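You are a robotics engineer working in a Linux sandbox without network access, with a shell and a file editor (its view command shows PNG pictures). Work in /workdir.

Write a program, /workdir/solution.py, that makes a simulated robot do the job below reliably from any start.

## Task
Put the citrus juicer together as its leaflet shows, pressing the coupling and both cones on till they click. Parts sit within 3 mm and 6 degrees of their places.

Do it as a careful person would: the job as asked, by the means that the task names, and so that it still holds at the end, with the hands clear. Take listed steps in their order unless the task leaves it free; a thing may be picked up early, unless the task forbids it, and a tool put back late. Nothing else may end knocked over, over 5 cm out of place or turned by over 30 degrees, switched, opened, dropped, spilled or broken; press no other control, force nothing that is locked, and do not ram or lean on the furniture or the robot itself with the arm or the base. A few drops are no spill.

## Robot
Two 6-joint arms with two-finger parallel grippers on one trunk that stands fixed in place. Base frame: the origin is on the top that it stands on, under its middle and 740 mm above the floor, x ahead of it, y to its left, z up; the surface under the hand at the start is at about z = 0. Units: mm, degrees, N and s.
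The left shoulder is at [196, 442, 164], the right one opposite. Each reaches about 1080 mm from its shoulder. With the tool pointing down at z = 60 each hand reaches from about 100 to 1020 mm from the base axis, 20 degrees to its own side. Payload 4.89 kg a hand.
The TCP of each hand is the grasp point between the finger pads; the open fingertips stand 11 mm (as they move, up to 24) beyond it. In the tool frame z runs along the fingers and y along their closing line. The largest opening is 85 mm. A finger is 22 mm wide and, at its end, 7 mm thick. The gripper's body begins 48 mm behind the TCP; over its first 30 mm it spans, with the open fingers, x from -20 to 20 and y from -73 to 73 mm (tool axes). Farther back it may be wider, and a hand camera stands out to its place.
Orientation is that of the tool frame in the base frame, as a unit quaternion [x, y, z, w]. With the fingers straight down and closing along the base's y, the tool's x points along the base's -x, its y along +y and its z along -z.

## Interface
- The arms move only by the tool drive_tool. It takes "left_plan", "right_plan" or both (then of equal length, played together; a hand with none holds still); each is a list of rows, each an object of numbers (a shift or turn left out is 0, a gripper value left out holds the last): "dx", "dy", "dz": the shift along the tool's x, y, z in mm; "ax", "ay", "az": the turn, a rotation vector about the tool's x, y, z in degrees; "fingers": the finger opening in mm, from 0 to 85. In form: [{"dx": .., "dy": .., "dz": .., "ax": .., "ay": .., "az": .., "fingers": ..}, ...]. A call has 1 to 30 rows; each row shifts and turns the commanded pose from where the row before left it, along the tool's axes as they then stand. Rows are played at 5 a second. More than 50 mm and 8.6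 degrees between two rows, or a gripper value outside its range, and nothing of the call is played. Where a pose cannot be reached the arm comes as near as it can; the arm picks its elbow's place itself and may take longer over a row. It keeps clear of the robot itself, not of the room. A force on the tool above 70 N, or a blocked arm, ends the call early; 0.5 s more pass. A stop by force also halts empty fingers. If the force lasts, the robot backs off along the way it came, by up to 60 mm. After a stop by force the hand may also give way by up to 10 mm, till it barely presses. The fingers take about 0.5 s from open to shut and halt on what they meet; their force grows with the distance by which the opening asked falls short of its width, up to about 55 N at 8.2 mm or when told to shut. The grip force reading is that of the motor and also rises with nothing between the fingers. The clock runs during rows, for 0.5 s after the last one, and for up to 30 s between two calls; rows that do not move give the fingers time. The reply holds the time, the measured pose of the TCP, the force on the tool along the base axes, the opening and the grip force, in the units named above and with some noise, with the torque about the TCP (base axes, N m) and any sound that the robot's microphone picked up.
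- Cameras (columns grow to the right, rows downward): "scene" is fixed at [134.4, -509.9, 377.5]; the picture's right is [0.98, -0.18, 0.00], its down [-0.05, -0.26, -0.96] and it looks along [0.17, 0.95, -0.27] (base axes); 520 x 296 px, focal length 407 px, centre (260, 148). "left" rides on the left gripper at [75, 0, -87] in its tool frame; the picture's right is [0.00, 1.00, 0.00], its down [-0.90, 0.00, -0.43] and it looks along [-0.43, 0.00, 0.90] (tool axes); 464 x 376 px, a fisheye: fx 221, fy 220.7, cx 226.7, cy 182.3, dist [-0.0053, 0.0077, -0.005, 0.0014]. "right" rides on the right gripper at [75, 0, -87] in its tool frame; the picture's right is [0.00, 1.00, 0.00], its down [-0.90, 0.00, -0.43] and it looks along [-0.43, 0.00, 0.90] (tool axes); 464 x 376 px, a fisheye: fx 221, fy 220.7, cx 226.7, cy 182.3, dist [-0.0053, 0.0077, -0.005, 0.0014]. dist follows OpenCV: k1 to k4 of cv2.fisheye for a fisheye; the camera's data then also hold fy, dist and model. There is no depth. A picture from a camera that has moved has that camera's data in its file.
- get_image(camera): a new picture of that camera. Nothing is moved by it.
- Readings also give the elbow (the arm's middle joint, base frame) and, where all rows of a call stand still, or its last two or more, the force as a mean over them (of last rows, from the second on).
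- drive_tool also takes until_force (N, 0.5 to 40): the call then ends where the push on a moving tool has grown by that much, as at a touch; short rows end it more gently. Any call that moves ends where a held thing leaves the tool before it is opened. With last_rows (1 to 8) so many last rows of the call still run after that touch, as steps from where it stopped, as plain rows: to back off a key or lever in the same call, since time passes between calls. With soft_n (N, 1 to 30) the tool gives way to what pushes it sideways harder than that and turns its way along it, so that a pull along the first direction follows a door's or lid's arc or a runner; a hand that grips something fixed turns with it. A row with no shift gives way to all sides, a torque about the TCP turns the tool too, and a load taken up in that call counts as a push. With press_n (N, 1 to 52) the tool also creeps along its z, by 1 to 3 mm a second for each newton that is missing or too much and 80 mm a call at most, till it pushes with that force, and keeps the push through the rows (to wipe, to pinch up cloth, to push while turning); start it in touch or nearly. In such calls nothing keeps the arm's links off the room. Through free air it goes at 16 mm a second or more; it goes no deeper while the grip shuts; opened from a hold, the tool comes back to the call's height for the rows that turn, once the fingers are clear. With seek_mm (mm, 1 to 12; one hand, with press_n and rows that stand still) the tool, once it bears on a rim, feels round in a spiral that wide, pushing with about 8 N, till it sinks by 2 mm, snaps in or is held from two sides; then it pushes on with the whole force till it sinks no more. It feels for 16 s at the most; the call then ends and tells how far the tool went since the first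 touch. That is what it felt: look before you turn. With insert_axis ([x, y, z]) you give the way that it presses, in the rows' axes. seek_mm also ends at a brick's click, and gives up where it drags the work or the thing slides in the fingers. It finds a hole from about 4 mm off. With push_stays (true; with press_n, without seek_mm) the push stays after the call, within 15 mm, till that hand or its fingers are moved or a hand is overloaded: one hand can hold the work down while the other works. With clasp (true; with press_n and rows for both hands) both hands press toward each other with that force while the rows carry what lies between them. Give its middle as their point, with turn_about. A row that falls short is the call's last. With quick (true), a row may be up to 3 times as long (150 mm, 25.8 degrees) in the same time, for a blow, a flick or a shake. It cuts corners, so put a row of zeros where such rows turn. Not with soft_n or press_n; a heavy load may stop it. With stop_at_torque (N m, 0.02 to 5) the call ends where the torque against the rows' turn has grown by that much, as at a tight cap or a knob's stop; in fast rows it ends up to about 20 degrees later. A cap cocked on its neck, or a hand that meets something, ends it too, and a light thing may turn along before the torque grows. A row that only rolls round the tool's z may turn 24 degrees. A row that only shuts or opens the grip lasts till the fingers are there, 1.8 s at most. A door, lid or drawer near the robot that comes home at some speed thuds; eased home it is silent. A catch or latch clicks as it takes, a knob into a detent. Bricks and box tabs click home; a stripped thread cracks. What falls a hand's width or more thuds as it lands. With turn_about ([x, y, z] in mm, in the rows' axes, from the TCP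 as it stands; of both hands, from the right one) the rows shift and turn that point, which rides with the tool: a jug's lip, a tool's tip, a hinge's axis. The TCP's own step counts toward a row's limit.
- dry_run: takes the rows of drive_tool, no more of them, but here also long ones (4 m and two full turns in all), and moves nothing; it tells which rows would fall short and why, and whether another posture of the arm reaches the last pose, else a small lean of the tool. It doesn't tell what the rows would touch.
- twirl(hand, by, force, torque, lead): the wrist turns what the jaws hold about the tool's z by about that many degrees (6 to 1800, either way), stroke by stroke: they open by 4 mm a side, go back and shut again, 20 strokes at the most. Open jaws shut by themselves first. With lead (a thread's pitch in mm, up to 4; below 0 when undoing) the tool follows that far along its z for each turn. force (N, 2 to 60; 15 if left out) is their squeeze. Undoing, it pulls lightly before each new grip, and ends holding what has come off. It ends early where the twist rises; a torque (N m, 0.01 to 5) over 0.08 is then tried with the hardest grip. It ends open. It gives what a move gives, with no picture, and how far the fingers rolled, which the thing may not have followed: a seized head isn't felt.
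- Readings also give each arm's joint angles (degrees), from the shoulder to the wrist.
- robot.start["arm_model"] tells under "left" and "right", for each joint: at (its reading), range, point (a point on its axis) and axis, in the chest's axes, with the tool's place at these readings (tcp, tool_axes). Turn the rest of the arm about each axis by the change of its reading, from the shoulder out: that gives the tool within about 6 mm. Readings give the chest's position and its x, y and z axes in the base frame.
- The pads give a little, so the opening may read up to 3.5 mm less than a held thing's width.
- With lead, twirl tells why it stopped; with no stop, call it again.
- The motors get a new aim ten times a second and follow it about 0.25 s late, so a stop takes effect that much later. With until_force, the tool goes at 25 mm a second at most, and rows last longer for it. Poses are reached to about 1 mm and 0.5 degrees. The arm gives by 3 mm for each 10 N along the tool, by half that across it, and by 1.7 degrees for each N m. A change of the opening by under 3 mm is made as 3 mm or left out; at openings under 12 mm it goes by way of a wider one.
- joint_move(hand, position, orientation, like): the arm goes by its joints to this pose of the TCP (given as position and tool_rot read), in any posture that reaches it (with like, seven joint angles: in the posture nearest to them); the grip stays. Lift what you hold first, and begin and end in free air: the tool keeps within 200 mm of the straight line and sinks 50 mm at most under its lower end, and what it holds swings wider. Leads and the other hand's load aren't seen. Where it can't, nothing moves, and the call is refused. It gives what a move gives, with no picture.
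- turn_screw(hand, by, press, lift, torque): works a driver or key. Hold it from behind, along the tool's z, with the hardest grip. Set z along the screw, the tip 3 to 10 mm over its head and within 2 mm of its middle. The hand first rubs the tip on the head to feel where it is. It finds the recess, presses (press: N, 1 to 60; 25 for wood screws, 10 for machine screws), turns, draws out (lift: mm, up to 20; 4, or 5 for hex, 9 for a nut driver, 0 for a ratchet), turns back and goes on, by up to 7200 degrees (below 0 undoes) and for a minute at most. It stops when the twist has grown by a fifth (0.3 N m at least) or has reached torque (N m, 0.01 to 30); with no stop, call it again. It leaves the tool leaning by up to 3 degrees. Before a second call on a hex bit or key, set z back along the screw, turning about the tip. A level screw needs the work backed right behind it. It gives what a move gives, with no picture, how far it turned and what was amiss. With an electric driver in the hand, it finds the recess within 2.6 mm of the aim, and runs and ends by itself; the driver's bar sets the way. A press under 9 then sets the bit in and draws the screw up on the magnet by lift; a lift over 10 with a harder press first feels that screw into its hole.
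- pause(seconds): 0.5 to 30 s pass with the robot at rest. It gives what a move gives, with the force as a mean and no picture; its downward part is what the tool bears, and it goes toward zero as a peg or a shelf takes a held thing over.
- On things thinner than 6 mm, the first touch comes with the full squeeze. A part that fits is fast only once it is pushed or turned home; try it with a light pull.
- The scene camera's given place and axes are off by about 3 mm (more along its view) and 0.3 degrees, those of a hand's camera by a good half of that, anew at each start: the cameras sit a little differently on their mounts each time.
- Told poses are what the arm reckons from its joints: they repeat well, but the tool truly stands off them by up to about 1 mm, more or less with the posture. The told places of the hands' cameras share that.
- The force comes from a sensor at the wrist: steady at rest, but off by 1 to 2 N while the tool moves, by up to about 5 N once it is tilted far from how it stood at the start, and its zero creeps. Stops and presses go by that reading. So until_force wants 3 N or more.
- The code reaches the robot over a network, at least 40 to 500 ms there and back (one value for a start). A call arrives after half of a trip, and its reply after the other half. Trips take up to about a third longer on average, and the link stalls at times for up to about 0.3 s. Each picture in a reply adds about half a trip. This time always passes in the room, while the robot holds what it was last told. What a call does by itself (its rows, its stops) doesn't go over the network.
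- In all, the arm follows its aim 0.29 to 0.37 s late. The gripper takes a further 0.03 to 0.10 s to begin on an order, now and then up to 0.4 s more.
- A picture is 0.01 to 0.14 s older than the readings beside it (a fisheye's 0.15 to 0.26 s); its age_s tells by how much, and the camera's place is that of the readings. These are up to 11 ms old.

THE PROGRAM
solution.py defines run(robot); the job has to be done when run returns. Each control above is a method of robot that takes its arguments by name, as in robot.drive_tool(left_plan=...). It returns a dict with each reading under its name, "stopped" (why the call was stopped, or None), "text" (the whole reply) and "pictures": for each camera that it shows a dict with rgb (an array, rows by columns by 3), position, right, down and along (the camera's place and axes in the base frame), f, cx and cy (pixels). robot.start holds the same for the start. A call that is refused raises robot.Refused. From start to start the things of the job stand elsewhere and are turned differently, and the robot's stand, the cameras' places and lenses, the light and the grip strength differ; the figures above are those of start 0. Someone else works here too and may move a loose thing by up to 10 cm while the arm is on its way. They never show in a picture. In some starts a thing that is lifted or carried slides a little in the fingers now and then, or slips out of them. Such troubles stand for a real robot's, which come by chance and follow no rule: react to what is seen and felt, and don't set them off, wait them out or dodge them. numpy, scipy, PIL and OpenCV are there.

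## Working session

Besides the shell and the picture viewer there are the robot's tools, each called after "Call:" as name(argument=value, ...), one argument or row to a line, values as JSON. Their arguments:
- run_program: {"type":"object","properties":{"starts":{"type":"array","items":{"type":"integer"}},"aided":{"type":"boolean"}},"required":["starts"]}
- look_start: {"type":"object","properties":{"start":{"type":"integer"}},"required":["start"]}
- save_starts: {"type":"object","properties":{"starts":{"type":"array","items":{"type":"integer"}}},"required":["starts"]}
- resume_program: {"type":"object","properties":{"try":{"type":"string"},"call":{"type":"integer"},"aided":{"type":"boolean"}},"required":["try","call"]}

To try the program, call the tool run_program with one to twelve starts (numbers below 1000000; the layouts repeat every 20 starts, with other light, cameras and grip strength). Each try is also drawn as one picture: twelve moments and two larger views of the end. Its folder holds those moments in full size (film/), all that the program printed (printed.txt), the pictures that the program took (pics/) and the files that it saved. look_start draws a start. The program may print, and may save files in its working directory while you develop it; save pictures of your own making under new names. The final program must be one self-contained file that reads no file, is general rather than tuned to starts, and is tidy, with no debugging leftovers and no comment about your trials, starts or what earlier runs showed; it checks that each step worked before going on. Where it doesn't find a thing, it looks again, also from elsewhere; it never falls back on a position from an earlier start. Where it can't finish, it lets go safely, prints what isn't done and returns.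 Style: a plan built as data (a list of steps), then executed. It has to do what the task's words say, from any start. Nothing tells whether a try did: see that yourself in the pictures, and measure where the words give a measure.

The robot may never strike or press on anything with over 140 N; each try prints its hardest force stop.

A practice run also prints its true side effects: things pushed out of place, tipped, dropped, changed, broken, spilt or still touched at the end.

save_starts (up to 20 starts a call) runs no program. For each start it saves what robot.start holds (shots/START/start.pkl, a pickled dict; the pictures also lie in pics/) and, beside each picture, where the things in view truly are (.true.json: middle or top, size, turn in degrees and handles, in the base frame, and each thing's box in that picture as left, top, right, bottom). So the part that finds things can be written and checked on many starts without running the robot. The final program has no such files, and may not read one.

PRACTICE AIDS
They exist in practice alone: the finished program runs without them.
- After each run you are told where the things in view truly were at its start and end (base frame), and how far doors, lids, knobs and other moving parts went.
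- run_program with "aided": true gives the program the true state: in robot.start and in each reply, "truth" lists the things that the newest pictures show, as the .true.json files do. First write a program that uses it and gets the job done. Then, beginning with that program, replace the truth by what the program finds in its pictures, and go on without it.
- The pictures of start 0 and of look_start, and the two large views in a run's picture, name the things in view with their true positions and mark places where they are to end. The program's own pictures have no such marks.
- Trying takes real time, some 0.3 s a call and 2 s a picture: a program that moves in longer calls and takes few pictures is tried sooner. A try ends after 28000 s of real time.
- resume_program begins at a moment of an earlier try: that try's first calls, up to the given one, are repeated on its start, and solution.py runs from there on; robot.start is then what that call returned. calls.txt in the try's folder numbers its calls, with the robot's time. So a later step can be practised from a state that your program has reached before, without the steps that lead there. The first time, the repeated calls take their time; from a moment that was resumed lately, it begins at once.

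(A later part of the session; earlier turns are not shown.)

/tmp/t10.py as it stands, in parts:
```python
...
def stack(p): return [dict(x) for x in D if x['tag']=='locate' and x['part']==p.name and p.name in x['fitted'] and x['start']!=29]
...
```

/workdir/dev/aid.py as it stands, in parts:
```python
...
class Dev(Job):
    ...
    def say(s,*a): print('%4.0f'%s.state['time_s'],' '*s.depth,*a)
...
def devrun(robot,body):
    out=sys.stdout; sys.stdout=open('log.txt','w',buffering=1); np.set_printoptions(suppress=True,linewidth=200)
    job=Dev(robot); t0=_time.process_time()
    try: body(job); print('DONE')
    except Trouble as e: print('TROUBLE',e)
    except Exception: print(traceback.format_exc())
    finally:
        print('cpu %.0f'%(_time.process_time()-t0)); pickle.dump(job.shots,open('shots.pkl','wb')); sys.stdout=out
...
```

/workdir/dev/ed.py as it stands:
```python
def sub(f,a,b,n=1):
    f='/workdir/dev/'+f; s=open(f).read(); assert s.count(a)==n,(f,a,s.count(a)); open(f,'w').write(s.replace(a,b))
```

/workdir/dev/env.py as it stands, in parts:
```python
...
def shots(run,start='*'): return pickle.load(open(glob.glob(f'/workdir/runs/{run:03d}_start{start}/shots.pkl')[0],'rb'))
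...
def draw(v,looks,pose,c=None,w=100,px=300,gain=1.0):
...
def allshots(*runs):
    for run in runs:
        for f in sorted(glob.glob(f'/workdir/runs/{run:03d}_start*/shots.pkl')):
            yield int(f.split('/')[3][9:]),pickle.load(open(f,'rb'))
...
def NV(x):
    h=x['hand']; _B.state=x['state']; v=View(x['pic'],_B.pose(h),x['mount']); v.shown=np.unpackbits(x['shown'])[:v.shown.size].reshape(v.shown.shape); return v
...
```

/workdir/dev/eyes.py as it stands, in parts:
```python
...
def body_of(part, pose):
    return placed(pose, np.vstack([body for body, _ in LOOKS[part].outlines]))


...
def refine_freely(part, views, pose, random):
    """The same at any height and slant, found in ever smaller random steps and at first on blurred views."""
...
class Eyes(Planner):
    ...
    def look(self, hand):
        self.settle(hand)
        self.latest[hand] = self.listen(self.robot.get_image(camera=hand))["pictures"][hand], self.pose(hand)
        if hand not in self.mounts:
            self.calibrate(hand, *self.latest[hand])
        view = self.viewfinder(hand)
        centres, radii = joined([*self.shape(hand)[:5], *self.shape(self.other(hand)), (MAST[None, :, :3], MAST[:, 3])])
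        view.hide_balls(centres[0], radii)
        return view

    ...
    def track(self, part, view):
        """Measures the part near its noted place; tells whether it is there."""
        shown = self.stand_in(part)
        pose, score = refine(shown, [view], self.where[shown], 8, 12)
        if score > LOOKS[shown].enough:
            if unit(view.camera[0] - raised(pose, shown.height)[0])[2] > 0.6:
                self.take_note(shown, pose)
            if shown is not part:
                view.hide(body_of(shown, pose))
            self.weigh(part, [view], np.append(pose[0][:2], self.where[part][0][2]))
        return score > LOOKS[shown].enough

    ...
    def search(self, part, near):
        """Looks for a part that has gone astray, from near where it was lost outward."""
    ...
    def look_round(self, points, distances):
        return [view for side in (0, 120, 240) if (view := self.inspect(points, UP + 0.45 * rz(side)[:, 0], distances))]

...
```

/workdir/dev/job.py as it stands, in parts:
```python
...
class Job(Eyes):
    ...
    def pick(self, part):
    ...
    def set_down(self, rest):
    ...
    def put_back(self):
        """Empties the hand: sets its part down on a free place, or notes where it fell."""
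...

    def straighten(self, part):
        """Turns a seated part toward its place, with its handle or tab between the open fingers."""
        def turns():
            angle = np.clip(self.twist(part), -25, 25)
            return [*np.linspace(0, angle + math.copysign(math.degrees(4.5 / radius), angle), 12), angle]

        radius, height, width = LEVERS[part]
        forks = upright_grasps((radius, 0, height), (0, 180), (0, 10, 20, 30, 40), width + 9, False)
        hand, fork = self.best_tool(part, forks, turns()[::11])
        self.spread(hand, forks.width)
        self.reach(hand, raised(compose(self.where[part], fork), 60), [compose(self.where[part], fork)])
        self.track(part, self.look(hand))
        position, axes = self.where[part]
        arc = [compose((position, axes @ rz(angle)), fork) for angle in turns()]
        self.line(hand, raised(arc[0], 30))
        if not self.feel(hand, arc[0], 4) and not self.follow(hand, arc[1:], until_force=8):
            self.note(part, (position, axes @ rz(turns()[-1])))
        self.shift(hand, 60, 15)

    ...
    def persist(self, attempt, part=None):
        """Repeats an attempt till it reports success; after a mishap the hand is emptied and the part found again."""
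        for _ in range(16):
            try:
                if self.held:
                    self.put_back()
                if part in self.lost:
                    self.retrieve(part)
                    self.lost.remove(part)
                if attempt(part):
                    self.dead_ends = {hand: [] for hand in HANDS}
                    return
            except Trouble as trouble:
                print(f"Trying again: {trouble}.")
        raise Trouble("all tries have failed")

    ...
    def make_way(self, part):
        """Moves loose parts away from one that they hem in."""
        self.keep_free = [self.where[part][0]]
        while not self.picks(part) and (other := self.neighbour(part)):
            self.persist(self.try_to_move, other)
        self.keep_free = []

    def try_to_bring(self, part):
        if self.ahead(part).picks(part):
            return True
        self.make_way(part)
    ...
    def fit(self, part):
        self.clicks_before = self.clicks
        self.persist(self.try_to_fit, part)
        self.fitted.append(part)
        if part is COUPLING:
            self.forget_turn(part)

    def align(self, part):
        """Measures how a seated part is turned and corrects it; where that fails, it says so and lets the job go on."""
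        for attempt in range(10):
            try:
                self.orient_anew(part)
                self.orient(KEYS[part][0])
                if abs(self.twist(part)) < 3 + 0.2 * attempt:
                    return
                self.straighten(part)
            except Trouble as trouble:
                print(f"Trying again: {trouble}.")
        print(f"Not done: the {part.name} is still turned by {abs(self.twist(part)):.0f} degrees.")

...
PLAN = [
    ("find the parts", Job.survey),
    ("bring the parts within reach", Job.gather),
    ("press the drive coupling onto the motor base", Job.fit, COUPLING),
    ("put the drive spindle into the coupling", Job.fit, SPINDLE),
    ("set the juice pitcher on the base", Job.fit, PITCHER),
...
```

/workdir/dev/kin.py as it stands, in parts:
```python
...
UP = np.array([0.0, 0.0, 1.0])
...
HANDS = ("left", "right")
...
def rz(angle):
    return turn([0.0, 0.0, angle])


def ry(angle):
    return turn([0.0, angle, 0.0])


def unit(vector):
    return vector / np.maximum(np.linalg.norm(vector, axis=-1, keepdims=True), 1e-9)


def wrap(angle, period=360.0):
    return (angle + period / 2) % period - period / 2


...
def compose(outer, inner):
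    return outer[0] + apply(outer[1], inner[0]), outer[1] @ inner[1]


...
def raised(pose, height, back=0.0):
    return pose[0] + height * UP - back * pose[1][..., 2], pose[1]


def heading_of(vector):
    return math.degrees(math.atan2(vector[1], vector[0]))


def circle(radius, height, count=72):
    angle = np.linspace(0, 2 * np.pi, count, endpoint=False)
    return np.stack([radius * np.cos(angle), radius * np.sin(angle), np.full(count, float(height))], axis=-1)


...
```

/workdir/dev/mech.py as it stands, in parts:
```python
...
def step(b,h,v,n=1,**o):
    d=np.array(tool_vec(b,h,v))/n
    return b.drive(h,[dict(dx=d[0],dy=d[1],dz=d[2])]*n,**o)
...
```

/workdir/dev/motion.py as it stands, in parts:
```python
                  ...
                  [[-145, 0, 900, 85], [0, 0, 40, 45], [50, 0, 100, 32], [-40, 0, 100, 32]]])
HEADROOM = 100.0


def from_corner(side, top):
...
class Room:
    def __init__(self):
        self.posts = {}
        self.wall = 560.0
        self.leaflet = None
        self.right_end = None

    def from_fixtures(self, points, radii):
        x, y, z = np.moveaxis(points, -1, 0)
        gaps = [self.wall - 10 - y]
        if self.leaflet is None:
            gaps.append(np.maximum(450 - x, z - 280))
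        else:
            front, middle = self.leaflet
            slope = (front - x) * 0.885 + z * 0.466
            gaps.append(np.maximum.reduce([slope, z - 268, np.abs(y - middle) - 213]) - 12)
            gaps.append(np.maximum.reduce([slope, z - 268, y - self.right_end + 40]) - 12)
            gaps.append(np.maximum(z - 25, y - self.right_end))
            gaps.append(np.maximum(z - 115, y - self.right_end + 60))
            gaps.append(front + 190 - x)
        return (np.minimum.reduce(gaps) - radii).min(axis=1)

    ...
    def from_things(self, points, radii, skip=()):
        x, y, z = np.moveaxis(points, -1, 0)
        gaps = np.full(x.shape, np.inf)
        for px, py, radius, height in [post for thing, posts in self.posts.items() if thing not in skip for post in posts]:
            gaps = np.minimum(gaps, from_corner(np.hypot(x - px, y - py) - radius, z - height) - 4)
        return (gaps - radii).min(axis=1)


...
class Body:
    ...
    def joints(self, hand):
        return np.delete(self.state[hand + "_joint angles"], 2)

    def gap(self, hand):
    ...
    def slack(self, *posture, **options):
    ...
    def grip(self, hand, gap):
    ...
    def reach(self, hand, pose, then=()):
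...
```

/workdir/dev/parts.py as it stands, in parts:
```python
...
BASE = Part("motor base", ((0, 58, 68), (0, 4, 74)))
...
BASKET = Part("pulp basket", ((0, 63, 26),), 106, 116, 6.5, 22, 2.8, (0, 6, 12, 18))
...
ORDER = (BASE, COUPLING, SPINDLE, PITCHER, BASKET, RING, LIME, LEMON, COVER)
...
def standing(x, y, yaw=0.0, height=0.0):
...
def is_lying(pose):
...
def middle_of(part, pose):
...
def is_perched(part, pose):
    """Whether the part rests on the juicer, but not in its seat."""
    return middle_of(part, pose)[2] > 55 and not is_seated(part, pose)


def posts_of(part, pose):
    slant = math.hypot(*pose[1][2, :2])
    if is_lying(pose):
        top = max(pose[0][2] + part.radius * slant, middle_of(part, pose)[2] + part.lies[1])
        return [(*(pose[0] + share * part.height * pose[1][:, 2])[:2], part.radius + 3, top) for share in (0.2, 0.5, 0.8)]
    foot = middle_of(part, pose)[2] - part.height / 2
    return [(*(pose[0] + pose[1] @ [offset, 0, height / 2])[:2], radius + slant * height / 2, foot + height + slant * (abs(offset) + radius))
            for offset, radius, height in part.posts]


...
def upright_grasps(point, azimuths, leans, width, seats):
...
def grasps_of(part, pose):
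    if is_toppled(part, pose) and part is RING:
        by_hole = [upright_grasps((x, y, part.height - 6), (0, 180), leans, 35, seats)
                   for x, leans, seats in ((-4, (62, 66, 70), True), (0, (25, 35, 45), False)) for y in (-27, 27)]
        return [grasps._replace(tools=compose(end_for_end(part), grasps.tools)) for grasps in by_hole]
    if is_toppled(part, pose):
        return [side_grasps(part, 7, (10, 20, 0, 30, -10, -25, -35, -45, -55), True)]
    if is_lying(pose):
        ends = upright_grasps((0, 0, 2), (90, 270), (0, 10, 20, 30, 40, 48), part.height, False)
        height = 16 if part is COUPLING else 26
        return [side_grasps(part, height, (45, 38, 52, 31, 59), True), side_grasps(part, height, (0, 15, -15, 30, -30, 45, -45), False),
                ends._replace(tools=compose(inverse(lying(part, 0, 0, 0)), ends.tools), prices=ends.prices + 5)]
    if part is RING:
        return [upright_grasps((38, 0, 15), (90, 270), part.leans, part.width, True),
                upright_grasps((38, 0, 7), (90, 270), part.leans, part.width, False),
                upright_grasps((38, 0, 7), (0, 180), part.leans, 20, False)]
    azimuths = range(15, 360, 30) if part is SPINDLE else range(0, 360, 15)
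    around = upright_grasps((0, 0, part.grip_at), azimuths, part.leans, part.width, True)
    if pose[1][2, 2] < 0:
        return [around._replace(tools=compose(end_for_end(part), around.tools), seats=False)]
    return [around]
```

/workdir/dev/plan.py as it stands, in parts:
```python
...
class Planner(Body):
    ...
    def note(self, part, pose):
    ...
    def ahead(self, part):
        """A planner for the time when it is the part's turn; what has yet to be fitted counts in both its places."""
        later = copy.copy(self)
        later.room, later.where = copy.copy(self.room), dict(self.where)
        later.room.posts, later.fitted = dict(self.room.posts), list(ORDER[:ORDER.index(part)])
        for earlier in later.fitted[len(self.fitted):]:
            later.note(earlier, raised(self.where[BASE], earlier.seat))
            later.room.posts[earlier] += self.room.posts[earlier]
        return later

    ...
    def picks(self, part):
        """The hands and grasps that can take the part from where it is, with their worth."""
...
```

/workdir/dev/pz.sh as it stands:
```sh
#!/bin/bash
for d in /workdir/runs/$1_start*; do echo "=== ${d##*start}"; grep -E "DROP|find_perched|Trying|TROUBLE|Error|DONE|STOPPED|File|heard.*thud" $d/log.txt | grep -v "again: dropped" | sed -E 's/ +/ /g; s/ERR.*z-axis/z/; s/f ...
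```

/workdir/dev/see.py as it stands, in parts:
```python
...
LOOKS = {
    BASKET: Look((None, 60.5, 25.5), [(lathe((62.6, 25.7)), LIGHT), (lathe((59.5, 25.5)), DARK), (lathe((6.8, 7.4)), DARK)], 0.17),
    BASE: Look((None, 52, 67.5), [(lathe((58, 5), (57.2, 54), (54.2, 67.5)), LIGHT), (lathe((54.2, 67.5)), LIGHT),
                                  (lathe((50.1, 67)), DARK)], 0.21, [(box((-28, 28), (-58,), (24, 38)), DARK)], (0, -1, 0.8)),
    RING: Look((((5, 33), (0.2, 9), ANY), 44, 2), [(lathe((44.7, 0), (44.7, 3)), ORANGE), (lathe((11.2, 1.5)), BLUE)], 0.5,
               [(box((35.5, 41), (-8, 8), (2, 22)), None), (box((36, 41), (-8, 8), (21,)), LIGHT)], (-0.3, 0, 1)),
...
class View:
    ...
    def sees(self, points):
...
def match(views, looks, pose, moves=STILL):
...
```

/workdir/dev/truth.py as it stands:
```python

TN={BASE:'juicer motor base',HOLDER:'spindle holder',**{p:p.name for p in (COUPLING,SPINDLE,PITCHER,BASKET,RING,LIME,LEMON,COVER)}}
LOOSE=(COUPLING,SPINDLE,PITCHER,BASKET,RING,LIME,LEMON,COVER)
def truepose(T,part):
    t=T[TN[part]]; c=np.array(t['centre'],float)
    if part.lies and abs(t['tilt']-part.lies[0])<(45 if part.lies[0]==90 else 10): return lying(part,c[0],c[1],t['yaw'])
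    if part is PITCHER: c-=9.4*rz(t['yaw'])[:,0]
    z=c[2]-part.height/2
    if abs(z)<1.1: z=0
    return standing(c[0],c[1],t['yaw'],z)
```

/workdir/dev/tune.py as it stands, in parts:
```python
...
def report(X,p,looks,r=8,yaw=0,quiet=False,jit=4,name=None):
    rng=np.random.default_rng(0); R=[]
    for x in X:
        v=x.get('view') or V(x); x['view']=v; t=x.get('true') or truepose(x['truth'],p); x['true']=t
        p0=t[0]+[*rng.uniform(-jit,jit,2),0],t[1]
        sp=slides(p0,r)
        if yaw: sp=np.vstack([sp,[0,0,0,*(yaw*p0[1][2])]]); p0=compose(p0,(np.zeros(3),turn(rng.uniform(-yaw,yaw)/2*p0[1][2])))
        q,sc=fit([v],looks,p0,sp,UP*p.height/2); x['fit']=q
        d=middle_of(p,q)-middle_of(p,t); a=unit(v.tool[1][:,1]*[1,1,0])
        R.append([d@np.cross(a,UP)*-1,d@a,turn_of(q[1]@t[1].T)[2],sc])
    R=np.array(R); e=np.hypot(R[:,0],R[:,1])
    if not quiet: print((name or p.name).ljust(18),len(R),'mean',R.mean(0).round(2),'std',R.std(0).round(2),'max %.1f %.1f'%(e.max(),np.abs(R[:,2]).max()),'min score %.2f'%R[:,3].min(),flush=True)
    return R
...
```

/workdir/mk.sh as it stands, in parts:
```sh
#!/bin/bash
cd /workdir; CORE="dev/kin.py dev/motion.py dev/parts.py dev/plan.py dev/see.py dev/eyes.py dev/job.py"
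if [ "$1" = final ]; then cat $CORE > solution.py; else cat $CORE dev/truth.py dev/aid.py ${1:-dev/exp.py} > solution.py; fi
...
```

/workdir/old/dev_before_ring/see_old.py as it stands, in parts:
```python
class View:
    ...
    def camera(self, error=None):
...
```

View /workdir/v/a.png

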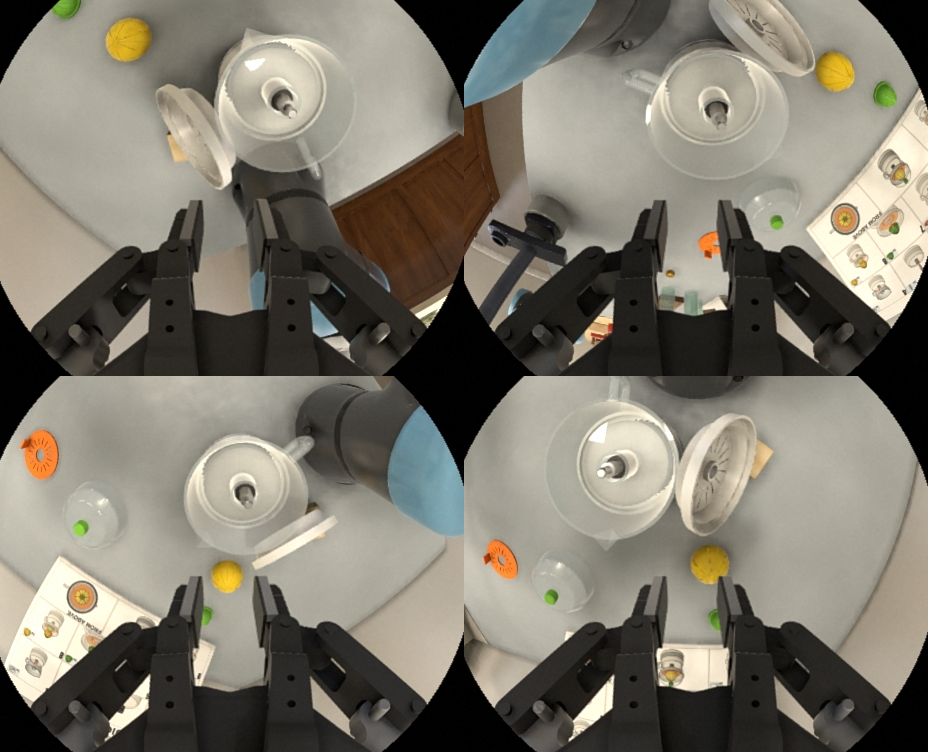

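```bash
cd /workdir && python3 - <<'E'
exec(open('/workdir/dev/ed.py').read())
# leeway
sub('motion.py',"""        self.right_end = None

    def from_fixtures""","""        self.right_end = None
        self.berth = 4.0

    def from_fixtures""")
sub('motion.py',"np.maximum.reduce([slope, z - 268, np.abs(y - middle) - 213]) - 12)","np.maximum.reduce([slope, z - 268, np.abs(y - middle) - 213]) - 8 - self.berth)")
sub('motion.py',"np.maximum.reduce([slope, z - 268, y - self.right_end + 40]) - 12)","np.maximum.reduce([slope, z - 268, y - self.right_end + 40]) - 8 - self.berth)")
sub('motion.py',"z - height) - 4)","z - height) - self.berth)")
sub('plan.py',"""        later.room.posts, later.fitted = dict(self.room.posts), list(ORDER[:ORDER.index(part)])
""","""        later.room.posts, later.fitted = dict(self.room.posts), list(ORDER[:ORDER.index(part)])
        later.room.berth += 5
""")
sub('job.py',"""                    self.dead_ends = {hand: [] for hand in HANDS}
""","""                    self.dead_ends, self.room.berth = {hand: [] for hand in HANDS}, BERTH
""")
sub('motion.py',"self.berth = 4.0","self.berth = BERTH")
sub('motion.py',"HEADROOM = 100.0\n","HEADROOM = 100.0\nBERTH = 4.0\n")
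sub('job.py','''"""Moves loose parts away from one that they hem in."""''','''"""Moves loose parts away from one that they hem in; where that isn't enough, the hand may pass closer by things."""''')
sub('job.py',"""        self.keep_free = []

    def try_to_bring""","""        self.keep_free = []
        if not self.picks(part):
            self.room.berth = 0.0

    def try_to_bring""")
# half-hidden views
sub('eyes.py',"""        if score > LOOKS[shown].enough:
            if unit(view.camera[0] - raised(pose, shown.height)[0])[2] > 0.6:
""","""        if score > LOOKS[shown].enough:
            if shown in self.fitted and view.sees(body_of(shown, pose)).mean() < 0.5:
                pose = self.where[shown]
            if unit(view.camera[0] - raised(pose, shown.height)[0])[2] > 0.6:
""")
# straighten
sub('job.py',"def straighten(self, part):","def straighten(self, part, play):")
sub('job.py',"math.degrees(4.5 / radius)","math.degrees(play / radius)")
sub('job.py',"""                self.straighten(part)
            except Trouble as trouble:
                print(f"Trying again: {trouble}.")
""","""                self.straighten(part, 4.5 + min(0.7 * attempt, 2))
            except Trouble as trouble:
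                print(f"Trying again: {trouble}.")
                if part is self.fitted[-1] and attempt in (1, 5):
                    self.fit(self.fitted.pop())
""")
# slanted basket
sub('parts.py','''    """Whether the part rests on the juicer, but not in its seat."""
    return middle_of(part, pose)[2] > 55 and''','''    """Whether the part rests on or against something that isn't its seat."""
    return middle_of(part, pose)[2] > (55 if part.lies else part.height / 2 + 5) and''')
sub('parts.py',"""    if is_lying(pose):
        top = max""","""    if part.lies and is_lying(pose):
        top = max""")
sub('parts.py',"""    if is_lying(pose):
        ends =""","""    if part.lies and is_lying(pose):
        ends =""")
sub('parts.py',"""    if pose[1][2, 2] < 0:
        return [around._replace""","""    if part is BASKET and is_perched(part, pose):
        by_rim = [upright_grasps(rz(yaw) @ [61, 0, 19], (yaw - 90, yaw + 90), (0, 15, 30, 45, 55), 5.5, False) for yaw in range(0, 360, 30)]
        return [around, *by_rim]
    if pose[1][2, 2] < 0:
        return [around._replace""")
E
cat > dev/exp_lean.py <<'E'

def true_slant(job,part,views):
    t=job.T[TN[part]]; c=np.array(t['centre'],float)
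    if t['tilt']<4: return standing(c[0],c[1],0,0 if c[2]<20 else part.seat),1
    P=[(c-part.height/2*R[:,2],R) for az in range(0,360,6) for R in [rz(az)@ry(t['tilt'])@rz(180)]]
    sc=[match([v.blurred for v in views],LOOKS[part].outlines,p)[0] for p in P]
    return max([refine_freely(part,views,P[i],job.random) for i in np.argsort(sc)[-3:]]+[(P[np.argmax(sc)],match(views,LOOKS[part].outlines,P[np.argmax(sc)])[0])],key=lambda e:e[1])
def body(job):
    seed=int(job.robot.start['pictures']['scene']['rgb'].astype(int).sum()); rng=np.random.default_rng(seed)
    for _,step,*a in PLAN[:5]: getattr(job,step.__name__)(*a)
    part=BASKET
    def drop(_):
        job.make_way(part); goal,to_seat=job.pick(part)
        if not to_seat: job.set_down(goal); return False
        hand,_,grasp=job.held
        tool=compose(goal,grasp.tools)
        for _ in range(30):
            off=rng.uniform(50,115)*rz(rng.uniform(0,360))[:,0]+UP*rng.uniform(40,100); t=(tool[0]+off,tool[1])
            if job.slack(hand,job.arms[hand].joints(*t),job.gap(hand),job.loads[hand])[0]>0: break
        job.reach(hand,t); job.grip(hand,grasp.width+8); job.say('DROPPED',off.round()); job.put_back(); return True
    def aided(p,near):
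        if p is not part: return Job.search(job,p,near)
        job.room.posts[part]=[(*near[:2],130,150)]; job.stack.append('LEAN')
        views=job.look_round(near*[1,1,0]+circle(80,40),(220,300)); job.stack.pop()
        pose,sc=true_slant(job,part,views); job.shots[-1]['lean']=(pose,near,len(views)); t=job.T[TN[part]]
        job.say('LANDED',t['centre'],'tilt',t['tilt'],'from fall %.0f'%math.dist(near[:2],t['centre'][:2]),'score %.2f'%sc,'err',(middle_of(part,pose)-t['centre']).round(1),'toward',round(wrap(heading_of(pose[1][:,2])-heading_of(pose[0]-job.where[BASE][0]))))
        job.note(part,pose)
    job.search=aided
    for k in range(6): job.persist(drop,part)
def run(robot): devrun(robot,body)
E
./mk.sh dev/exp_lean.py
```

```text
1952 solution.py
```

Call:
run_program(
  starts=[321,322,324,326,328,330],
  aided=true,
)

```text
start 321: the program ran to its end; ended at 468 s after 284 calls; force stops 0; side effects: none; picture: runs/039_start321/film.png
truly, at the start (base frame, mm): juicer motor base middle [408.0, 129.0, 37.0], turned 104.0 degrees; drive spindle middle [244.0, 199.0, 31.0], turned -72.0 degrees; juice pitcher middle [443.0, 290.0, 30.0], turned 1.0 degrees; pulp basket middle [413.0, -54.0, 13.0], turned 8.0 degrees; pulp control ring middle [209.0, -155.0, 12.0], turned 42.0 degrees; dust cover middle [402.0, 461.0, 32.0], turned 153.0 degrees; drive coupling middle [166.0, 206.0, 11.0], turned -88.0 degrees; lime cone middle [289.0, 21.0, 17.0], turned -62.0 degrees; lemon cone middle [253.0, 400.0, 23.0], turned -73.0 degrees; spindle holder middle [244.0, 199.0, 9.0], turned -72.0 degrees; citrus juicer leaflet middle [640.0, 100.0, 133.0], turned -90.0 degrees
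truly, at the end (base frame, mm): juicer motor base middle [408.0, 129.0, 37.0], turned 104.0 degrees; drive spindle middle [408.0, 129.0, 103.0], turned -73.0 degrees; juice pitcher middle [404.0, 138.0, 92.0], turned 120.0 degrees; pulp basket middle [349.0, 299.0, 13.0], turned 28.0 degrees; pulp control ring middle [209.0, -155.0, 12.0], turned 42.0 degrees; dust cover middle [382.0, -120.0, 32.0], turned 152.0 degrees; drive coupling middle [408.0, 129.0, 77.0], turned 106.0 degrees; lime cone middle [289.0, 21.0, 17.0], turned -62.0 degrees; lemon cone middle [201.0, 89.0, 23.0], turned -73.0 degrees; citrus juicer leaflet middle [640.0, 100.0, 133.0], turned -90.0 degrees; spindle holder middle [244.0, 199.0, 9.0], turned -72.0 degrees

start 322: the program ran to its end; ended at 414 s after 276 calls; force stops 0; side effects: none; picture: runs/039_start322/film.png
truly, at the start (base frame, mm): juicer motor base middle [395.0, 46.0, 37.0], turned -57.0 degrees; drive spindle middle [241.0, 240.0, 31.0], turned -100.0 degrees; juice pitcher middle [434.0, 260.0, 30.0], turned 26.0 degrees; pulp basket middle [455.0, -156.0, 13.0], turned -85.0 degrees; pulp control ring middle [282.0, -314.0, 12.0], turned -114.0 degrees; dust cover middle [248.0, 412.0, 32.0], turned 83.0 degrees; drive coupling middle [137.0, -71.0, 11.0], turned -155.0 degrees; lime cone middle [141.0, 34.0, 17.0], turned -126.0 degrees; lemon cone middle [264.0, 124.0, 23.0], turned 92.0 degrees; citrus juicer leaflet middle [640.0, 100.0, 133.0], turned -90.0 degrees; spindle holder middle [241.0, 240.0, 9.0], turned -100.0 degrees; brass thumb nut middle [326.0, -425.0, 8.0], turned -90.0 degrees
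truly, at the end (base frame, mm): juicer motor base middle [395.0, 46.0, 37.0], turned -57.0 degrees; drive spindle middle [395.0, 46.0, 103.0], turned -89.0 degrees; juice pitcher middle [401.0, 38.0, 92.0], turned -56.0 degrees; pulp basket middle [439.0, 280.0, 13.0], turned 102.0 degrees; pulp control ring middle [282.0, -314.0, 12.0], turned -114.0 degrees; dust cover middle [248.0, 412.0, 32.0], turned 83.0 degrees; drive coupling middle [395.0, 46.0, 77.0], turned -30.0 degrees; lime cone middle [141.0, 34.0, 17.0], turned -126.0 degrees; lemon cone middle [220.0, 108.0, 23.0], turned 83.0 degrees; spindle holder middle [241.0, 240.0, 9.0], turned -100.0 degrees; citrus juicer leaflet middle [640.0, 100.0, 133.0], turned -90.0 degrees

start 324: the program ran to its end; ended at 821 s after 489 calls; force stops 0; side effects: juicer basket was dropped, not set down; picture: runs/039_start324/film.png
truly, at the start (base frame, mm): juicer motor base middle [407.0, 271.0, 37.0], turned 87.0 degrees; drive spindle middle [283.0, 419.0, 31.0], turned -90.0 degrees; juice pitcher middle [447.0, 515.0, 30.0], turned -9.0 degrees; pulp basket middle [411.0, 81.0, 13.0], turned -91.0 degrees; pulp control ring middle [224.0, 14.0, 12.0], turned 108.0 degrees; dust cover middle [180.0, 610.0, 32.0], turned -85.0 degrees; drive coupling middle [220.0, 482.0, 11.0], turned -13.0 degrees; lime cone middle [256.0, 182.0, 17.0], turned -19.0 degrees; lemon cone middle [215.0, 318.0, 23.0], turned -174.0 degrees; spindle holder middle [283.0, 419.0, 9.0], turned -90.0 degrees; citrus juicer leaflet middle [640.0, 300.0, 133.0], turned -90.0 degrees
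truly, at the end (base frame, mm): juicer motor base middle [407.0, 271.0, 37.0], turned 87.0 degrees; drive spindle middle [407.0, 272.0, 103.0], turned -69.0 degrees; juice pitcher middle [408.0, 282.0, 92.0], turned 86.0 degrees; pulp basket middle [379.0, 481.0, 13.0], turned -122.0 degrees; pulp control ring middle [224.0, 14.0, 12.0], turned 108.0 degrees; dust cover middle [180.0, 610.0, 32.0], turned -85.0 degrees; drive coupling middle [407.0, 272.0, 77.0], turned 108.0 degrees; lime cone middle [256.0, 182.0, 17.0], turned -19.0 degrees; lemon cone middle [215.0, 318.0, 23.0], turned -174.0 degrees; spindle holder middle [283.0, 419.0, 9.0], turned -90.0 degrees; citrus juicer leaflet middle [640.0, 300.0, 133.0], turned -90.0 degrees

start 326: the program ran to its end; ended at 580 s after 389 calls; force stops 0; side effects: juicer basket was dropped, not set down; picture: runs/039_start326/film.png
truly, at the start (base frame, mm): juicer motor base middle [404.0, 183.0, 37.0], turned -157.0 degrees; drive spindle middle [260.0, 308.0, 31.0], turned -85.0 degrees; juice pitcher middle [399.0, 338.0, 30.0], turned -1.0 degrees; pulp basket middle [450.0, -4.0, 13.0], turned -74.0 degrees; pulp control ring middle [275.0, -95.0, 12.0], turned 2.0 degrees; dust cover middle [214.0, 540.0, 32.0], turned 79.0 degrees; drive coupling middle [206.0, 47.0, 11.0], turned 146.0 degrees; lime cone middle [316.0, -212.0, 17.0], turned 70.0 degrees; lemon cone middle [211.0, 210.0, 23.0], turned 38.0 degrees; citrus juicer leaflet middle [640.0, 200.0, 133.0], turned -90.0 degrees; spindle holder middle [260.0, 308.0, 9.0], turned -85.0 degrees
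truly, at the end (base frame, mm): juicer motor base middle [409.0, 186.0, 37.0], turned -169.0 degrees; drive spindle middle [409.0, 186.0, 104.0], turned -105.0 degrees; juice pitcher middle [399.0, 186.0, 92.0], turned 172.0 degrees; pulp basket middle [315.0, 8.0, 13.0], turned 38.0 degrees; pulp control ring middle [275.0, -95.0, 12.0], turned 2.0 degrees; dust cover middle [214.0, 540.0, 32.0], turned 79.0 degrees; drive coupling middle [409.0, 186.0, 78.0], turned -44.0 degrees; lime cone middle [316.0, -212.0, 17.0], turned 70.0 degrees; lemon cone middle [192.0, 214.0, 23.0], turned 35.0 degrees; citrus juicer leaflet middle [640.0, 200.0, 133.0], turned -90.0 degrees; spindle holder middle [260.0, 308.0, 9.0], turned -85.0 degrees

start 328: the program ran to its end; ended at 512 s after 321 calls; force stops 0; side effects: juicer basket was dropped, not set down; picture: runs/039_start328/film.png
truly, at the start (base frame, mm): juicer motor base middle [376.0, 10.0, 37.0], turned 174.0 degrees; drive spindle middle [271.0, 198.0, 31.0], turned -98.0 degrees; juice pitcher middle [433.0, 313.0, 30.0], turned 1.0 degrees; pulp basket middle [284.0, -234.0, 13.0], turned 160.0 degrees; pulp control ring middle [128.0, -50.0, 12.0], turned -36.0 degrees; dust cover middle [252.0, 405.0, 32.0], turned -76.0 degrees; drive coupling middle [169.0, 217.0, 11.0], turned 124.0 degrees; lime cone middle [493.0, -136.0, 17.0], turned -130.0 degrees; lemon cone middle [221.0, 93.0, 23.0], turned -167.0 degrees; spindle holder middle [271.0, 197.0, 9.0], turned -98.0 degrees; citrus juicer leaflet middle [640.0, 100.0, 133.0], turned -90.0 degrees
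truly, at the end (base frame, mm): juicer motor base middle [376.0, 10.0, 37.0], turned 174.0 degrees; drive spindle middle [376.0, 10.0, 103.0], turned -107.0 degrees; juice pitcher middle [367.0, 10.0, 92.0], turned 178.0 degrees; pulp basket middle [485.0, -157.0, 21.0], turned -84.0 degrees; pulp control ring middle [128.0, -50.0, 12.0], turned -36.0 degrees; dust cover middle [252.0, 405.0, 32.0], turned -76.0 degrees; drive coupling middle [376.0, 10.0, 77.0], turned 130.0 degrees; lime cone middle [500.0, -137.0, 17.0], turned -129.0 degrees; lemon cone middle [202.0, 100.0, 23.0], turned -166.0 degrees; citrus juicer leaflet middle [640.0, 100.0, 133.0], turned -90.0 degrees; spindle holder middle [271.0, 197.0, 9.0], turned -98.0 degrees; brass thumb nut middle [326.0, -425.0, 8.0], turned -90.0 degrees

start 330: the program ran to its end; ended at 730 s after 391 calls; force stops 0; side effects: juicer basket was dropped, not set down; picture: runs/039_start330/film.png
truly, at the start (base frame, mm): juicer motor base middle [395.0, 120.0, 37.0], turned 77.0 degrees; juice pitcher middle [432.0, 272.0, 30.0], turned -1.0 degrees; pulp basket middle [435.0, -71.0, 13.0], turned 89.0 degrees; pulp control ring middle [451.0, -234.0, 12.0], turned 105.0 degrees; dust cover middle [461.0, 427.0, 32.0], turned 179.0 degrees; drive coupling middle [238.0, -104.0, 11.0], turned 171.0 degrees; lime cone middle [506.0, 80.0, 17.0], turned 95.0 degrees; lemon cone middle [275.0, 49.0, 23.0], turned 97.0 degrees; citrus juicer leaflet middle [640.0, 100.0, 133.0], turned -90.0 degrees
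truly, at the end (base frame, mm): juicer motor base middle [416.0, 116.0, 37.0], turned 100.0 degrees; juice pitcher middle [413.0, 124.0, 92.0], turned 114.0 degrees; pulp basket middle [476.0, 308.0, 13.0], turned 94.0 degrees; pulp control ring middle [451.0, -234.0, 12.0], turned 105.0 degrees; dust cover middle [411.0, -59.0, 32.0], turned -179.0 degrees; lime cone middle [319.0, -209.0, 17.0], turned 95.0 degrees; lemon cone middle [275.0, 49.0, 23.0], turned 97.0 degrees; citrus juicer leaflet middle [643.0, 100.0, 133.0], turned -91.0 degrees; spindle holder middle [236.0, 203.0, 9.0], turned -100.0 degrees; brass thumb nut middle [326.0, -425.0, 8.0], turned -90.0 degrees; brass thumb nut middle [271.0, -425.0, 8.0], turned -90.0 degrees
```

```bash
cd /workdir && for s in 321 322 324 326 328 330; do echo "== $s"; sed -n '/DROPPED/,$p' runs/039_start$s/log.txt | grep -E "LANDED|Trying|TROUBLE|Error|choose|line [0-9]" | sed -E 's/ +/ /g; s/pulp (control )?//; s/choose //; s/\.0\b//g; s/Trying again: /! /; s/LANDED/\nL/; s/stage \[[^]]*\]/st/' | cut -c1-130 | uniq | head -34 | paste -sd'|' | sed 's/|L \[/\nL [/g' | cut -c1-420; done
```

```text
== 321
 330 
L [429, 9, 13] tilt 0 from fall 42 score 1.00 err [0. 0. 0.] toward 80| 330 right seat lean 6 w 22| 383 
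L [349, 299, 13] tilt 180 from fall 95 score 0.30 err [0.4 1.1 7.7] toward 165| 383 right st lean 0 w 56| 424 right st lean 20 w 21|! no hand reaches the basket.|TROUBLE all tries have failed
== 322
 414 
L [439, 280, 13] tilt 180 from fall 182 score 0.26 err [0.2 1.4 8.2] toward -93|! no hand reaches the basket.|TROUBLE all tries have failed
== 324
 312 
L [453, 216, 61] tilt 86 from fall 20 score 0.14 err [ 1.1 -0.3 1.3] toward -3| 312 right st lean 55 w 5.5|! the right arm didn't get through.| 363 
L [456, 216, 61] tilt 86 from fall 14 score 0.10 err [ 0.1 -6.6 -7.2] toward -16| 363 left seat lean 61 w 22| 405 
L [456, 216, 61] tilt 86 from fall 7 score 0.07 err [ 4.6 -9.4 1. ] toward -17| 405 left seat lean 62 w 22|! the basket has moved.| 425 left seat lean 62 w 22| 453 
L [477, 167, 13] tilt 0 from fall 55 score 1.00 err [0. 0. 0.] toward 56| 453 left seat lean 0 w 22| 505 
L [372, 205, 61] tilt 83 from fall 34 score 0.16 err [-0.4 0.4 0. ] toward -8| 505 left st lean 52 w 5.5| 552 right seat lean 0 w 22| 613 
L [429, 149, 13] tilt 0 from fall 53 score 1.00 err [0. 0. 0.] toward 80| 613 right seat lean 0 w 22|! the right arm didn't get through.| 661 
L [436, 128, 13] tilt 0 from fall 21 score 1.00 err [0. 0. 0.] toward 79| 661 left seat lean 0 w 22|! the left arm didn't get through.| 715 
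L [434, 127, 13] tilt 0 from fall 2 score 1.00 err [0. 0. 0.] toward 80| 715 left seat lean 0 w 22| 768 
L [452, 158, 13] tilt 0 from fall 39 score 1.00 err [0. 0. 0.] toward 69| 768 left seat lean 0 w 22| 820 
== 326
 285 
L [286, 204, 13] tilt 0 from fall 14 score 1.00 err [0. 0. 0.] toward -169| 285 left seat lean 0 w 22| 338 
L [468, 64, 13] tilt 0 from fall 30 score 1.00 err [0. 0. 0.] toward 62| 338 left seat lean 0 w 22| 383 
L [338, 73, 13] tilt 0 from fall 31 score 1.00 err [0. 0. 0.] toward 121| 383 right seat lean 0 w 22| 439 
L [298, 155, 61] tilt 85 from fall 51 score 0.13 err [ 6.9 3.3 -0.1] toward 19| 439 left st lean 55 w 5.5|! the left arm didn't get through.| 496 
L [278, 184, 13] tilt 0 from fall 43 score 1.00 err [0. 0. 0.] toward -179| 496 left seat lean 6 w 22| 546 
L [403, 317, 13] tilt 0 from fall 30 score 1.00 err [0. 0. 0.] toward -90| 546 right seat lean 0 w 22
== 328
 343 
L [474, 103, 13] tilt 0 from fall 76 score 1.00 err [0. 0. 0.] toward -44| 343 left seat lean 0 w 22| 396 
L [340, -116, 13] tilt 0 from fall 23 score 1.00 err [0. 0. 0.] toward 106| 396 left seat lean 0 w 22| 448 
L [292, 95, 13] tilt 0 from fall 40 score 1.00 err [0. 0. 0.] toward -135| 448 right seat lean 0 w 22| 511 
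L [485, -157, 21] tilt 173 from fall 130 score 0.32 err [ 0. -2.2 6.8] toward 111|! no hand reaches the basket.|TROUBLE all tries have failed
== 330
 418 
L [339, 233, 13] tilt 0 from fall 56 score 1.00 err [0. 0. 0.] toward -116| 418 right seat lean 0 w 22| 491 
L [324, 148, 60] tilt 80 from fall 12 score 0.21 err [-0.1 -0.3 -0. ] toward 1| 491 right seat lean 61 w 22|! the basket has moved.| 510 right seat lean 61 w 22| 542 
L [305, 157, 43] tilt 43 from fall 34 score 0.45 err [-0.4 -0.1 -0.8] toward 3| 542 right seat lean 43 w 22| 617 
L [356, 2, 13] tilt 0 from fall 17 score 1.00 err [0. 0. 0.] toward 108| 617 right seat lean 6 w 22| 677 
L [476, 308, 13] tilt 180 from fall 137 score 0.34 err [1.2 0.4 7.5] toward -96| 677 left st lean 20 w 21|! no hand reaches the basket.|TROUBLE all tries have failed
```

```bash
cd /workdir && cat dev/slips.py; python3 dev/lg.py 38 303 285 308 f | cut -c1-120; python3 dev/lg.py 33 242 300 325 f | cut -c1-120; python3 dev/lg.py 38 306 360 385 f | cut -c1-120
```

```text
exec(open('/workdir/dev/env.py').read())
import re
for run in map(int,sys.argv[1:]):
  for s,S in allshots(run):
    L=open(f'/workdir/runs/{run:03d}_start{s}/log.txt').read().split('\n'); prev=None; picks=0
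    for k,l in enumerate(L):
        m=re.match(r' *(\d+) +grip (\w) 0 -> (\S+) \[(.*?)\]',l)
        if m and float(m.group(3))>3: picks+=1
        if m and float(m.group(3))<3 and 'put_back' in L[k-1]:
            t=int(m.group(1)); name=L[k-1].split('put_back')[1].strip()
            after=[x for x in S if x['state']['time_s']>t and name in x['seen']]
            if not after: print(run,s,name,'never seen'); continue
            T=after[0]['truth']; c=np.array(T[name]['centre']); b=np.array(T[TN[BASE]]['centre']); h=np.array(m.group(4).split(),float)
            print(run,s,'%-18s'%name,'t',t,'hand z %.0f, %.0f from juicer'%(h[2],math.dist(h[:2],b[:2])),'-> z %.0f tilt %.0f, %.0f from juicer'%(c[2],T[name]['tilt'],math.dist(c[:2],b[:2])),'| after',after[0]['tag'].split()[0],[x.split(None,1)[1][:40].strip() for x in L[:k] if re.match(r' *\d+ +(pick|insert|set_down)',x)][-1])
===== 303
289 track basket T 0.72 at [210.8 175. 13. ] yaw 0 ERR [-0.2 -1. 0. ] yaw 133
293 track basket T 0.71 at [210.6 175.2 13. ] yaw 0 ERR [-0.4 -0.8 0. ] yaw 133
298 grip r 0 -> 22.1 [210.3 175.1 26.9] [0.7 0.5 1.3]
301 insert basket
306 track base T 0.57 at [216.4 353.7 37. ] yaw 178 ERR [1.4 -1.3 -0. ] yaw 1
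306 STOPPED stopped in row 1 (right hand): the held thing left the tool
306 Trying again: the right arm didn't get through.
307 put_back basket
308 grip r 0 -> 0.0 [217.3 426.1 180. ] [-0.1 0.6 0.1]
===== 242
305 track basket T 0.67 at [454.4 -156.7 13. ] yaw 0 ERR [-0.6 -0.7 0. ] yaw 85
309 track basket T 0.65 at [454.6 -156. 13. ] yaw 0 ERR [-0.4 -0. 0. ] yaw 85
314 grip r 0 -> 22.1 [455.8 -156.1 27.3] [-0.5 1.3 2.2]
317 insert basket
317 STOPPED stopped in row 7 (right hand): the held thing left the tool
317 Trying again: the right arm didn't get through.
320 put_back basket
321 grip r 0 -> 0.0 [505.4 48.4 220.2] [-0.9 -0.6 -0.7]
322 grip r 30 -> 29.9 [505.4 48.4 220.2] [-0.9 -0.3 -0.3]
324 retrieve basket
324 search basket
===== 306
363 track basket T 0.67 at [449. -4.4 13. ] yaw 0 ERR [-1. -0.4 0. ] yaw 74
367 track basket T 0.65 at [449. -3.9 13. ] yaw 0 ERR [-1. 0.1 0. ] yaw 74
373 grip r 0 -> 22.0 [449.2 -4.1 27.3] [-0.2 0.1 3.6]
377 insert basket
383 track base T 0.62 at [403.1 183.5 37. ] yaw -158 ERR [-0.9 0.5 0. ] yaw -1
383 STOPPED stopped in row 4 (right hand): the held thing left the tool
383 Trying again: the right arm didn't get through.
```

```bash
cd /workdir && cat > /tmp/l1.py <<'E'
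exec(open('/workdir/dev/env.py').read())
CASES=[]
for s,S in allshots(39):
    for i,x in enumerate(S):
        if 'lean' in x:
            pose,near,n=x['lean']; t=x['truth']['pulp basket']
            CASES.append(dict(s=s,i=i,pose=pose,near=near,views=[NV(y) for y in S[i-n+1:i+1]],t=t,base=x['where']['motor base'],shots=S[i-n+1:i+1]))
E
cat > /tmp/l2.py <<'E'
exec(open('/tmp/l1.py').read())
C=[c for c in CASES if c['t']['tilt']>5]; print([(c['s'],c['t']['tilt']) for c in C])
ims=[]
for c in (C[0],C[5],C[8],C[9]):
    for v in c['views']: ims.append(draw(v,[],c['pose'],np.array(c['t']['centre']),w=190,px=300))
cv2.imwrite('v/a.png',np.vstack([np.hstack(ims[k:k+3]) for k in range(0,12,3)]))
E
python3 /tmp/l2.py
```

```text
[(321, 180), (322, 180), (324, 86), (324, 86), (324, 86), (324, 83), (324, 180), (326, 85), (328, 173), (330, 80), (330, 43), (330, 180)]
```

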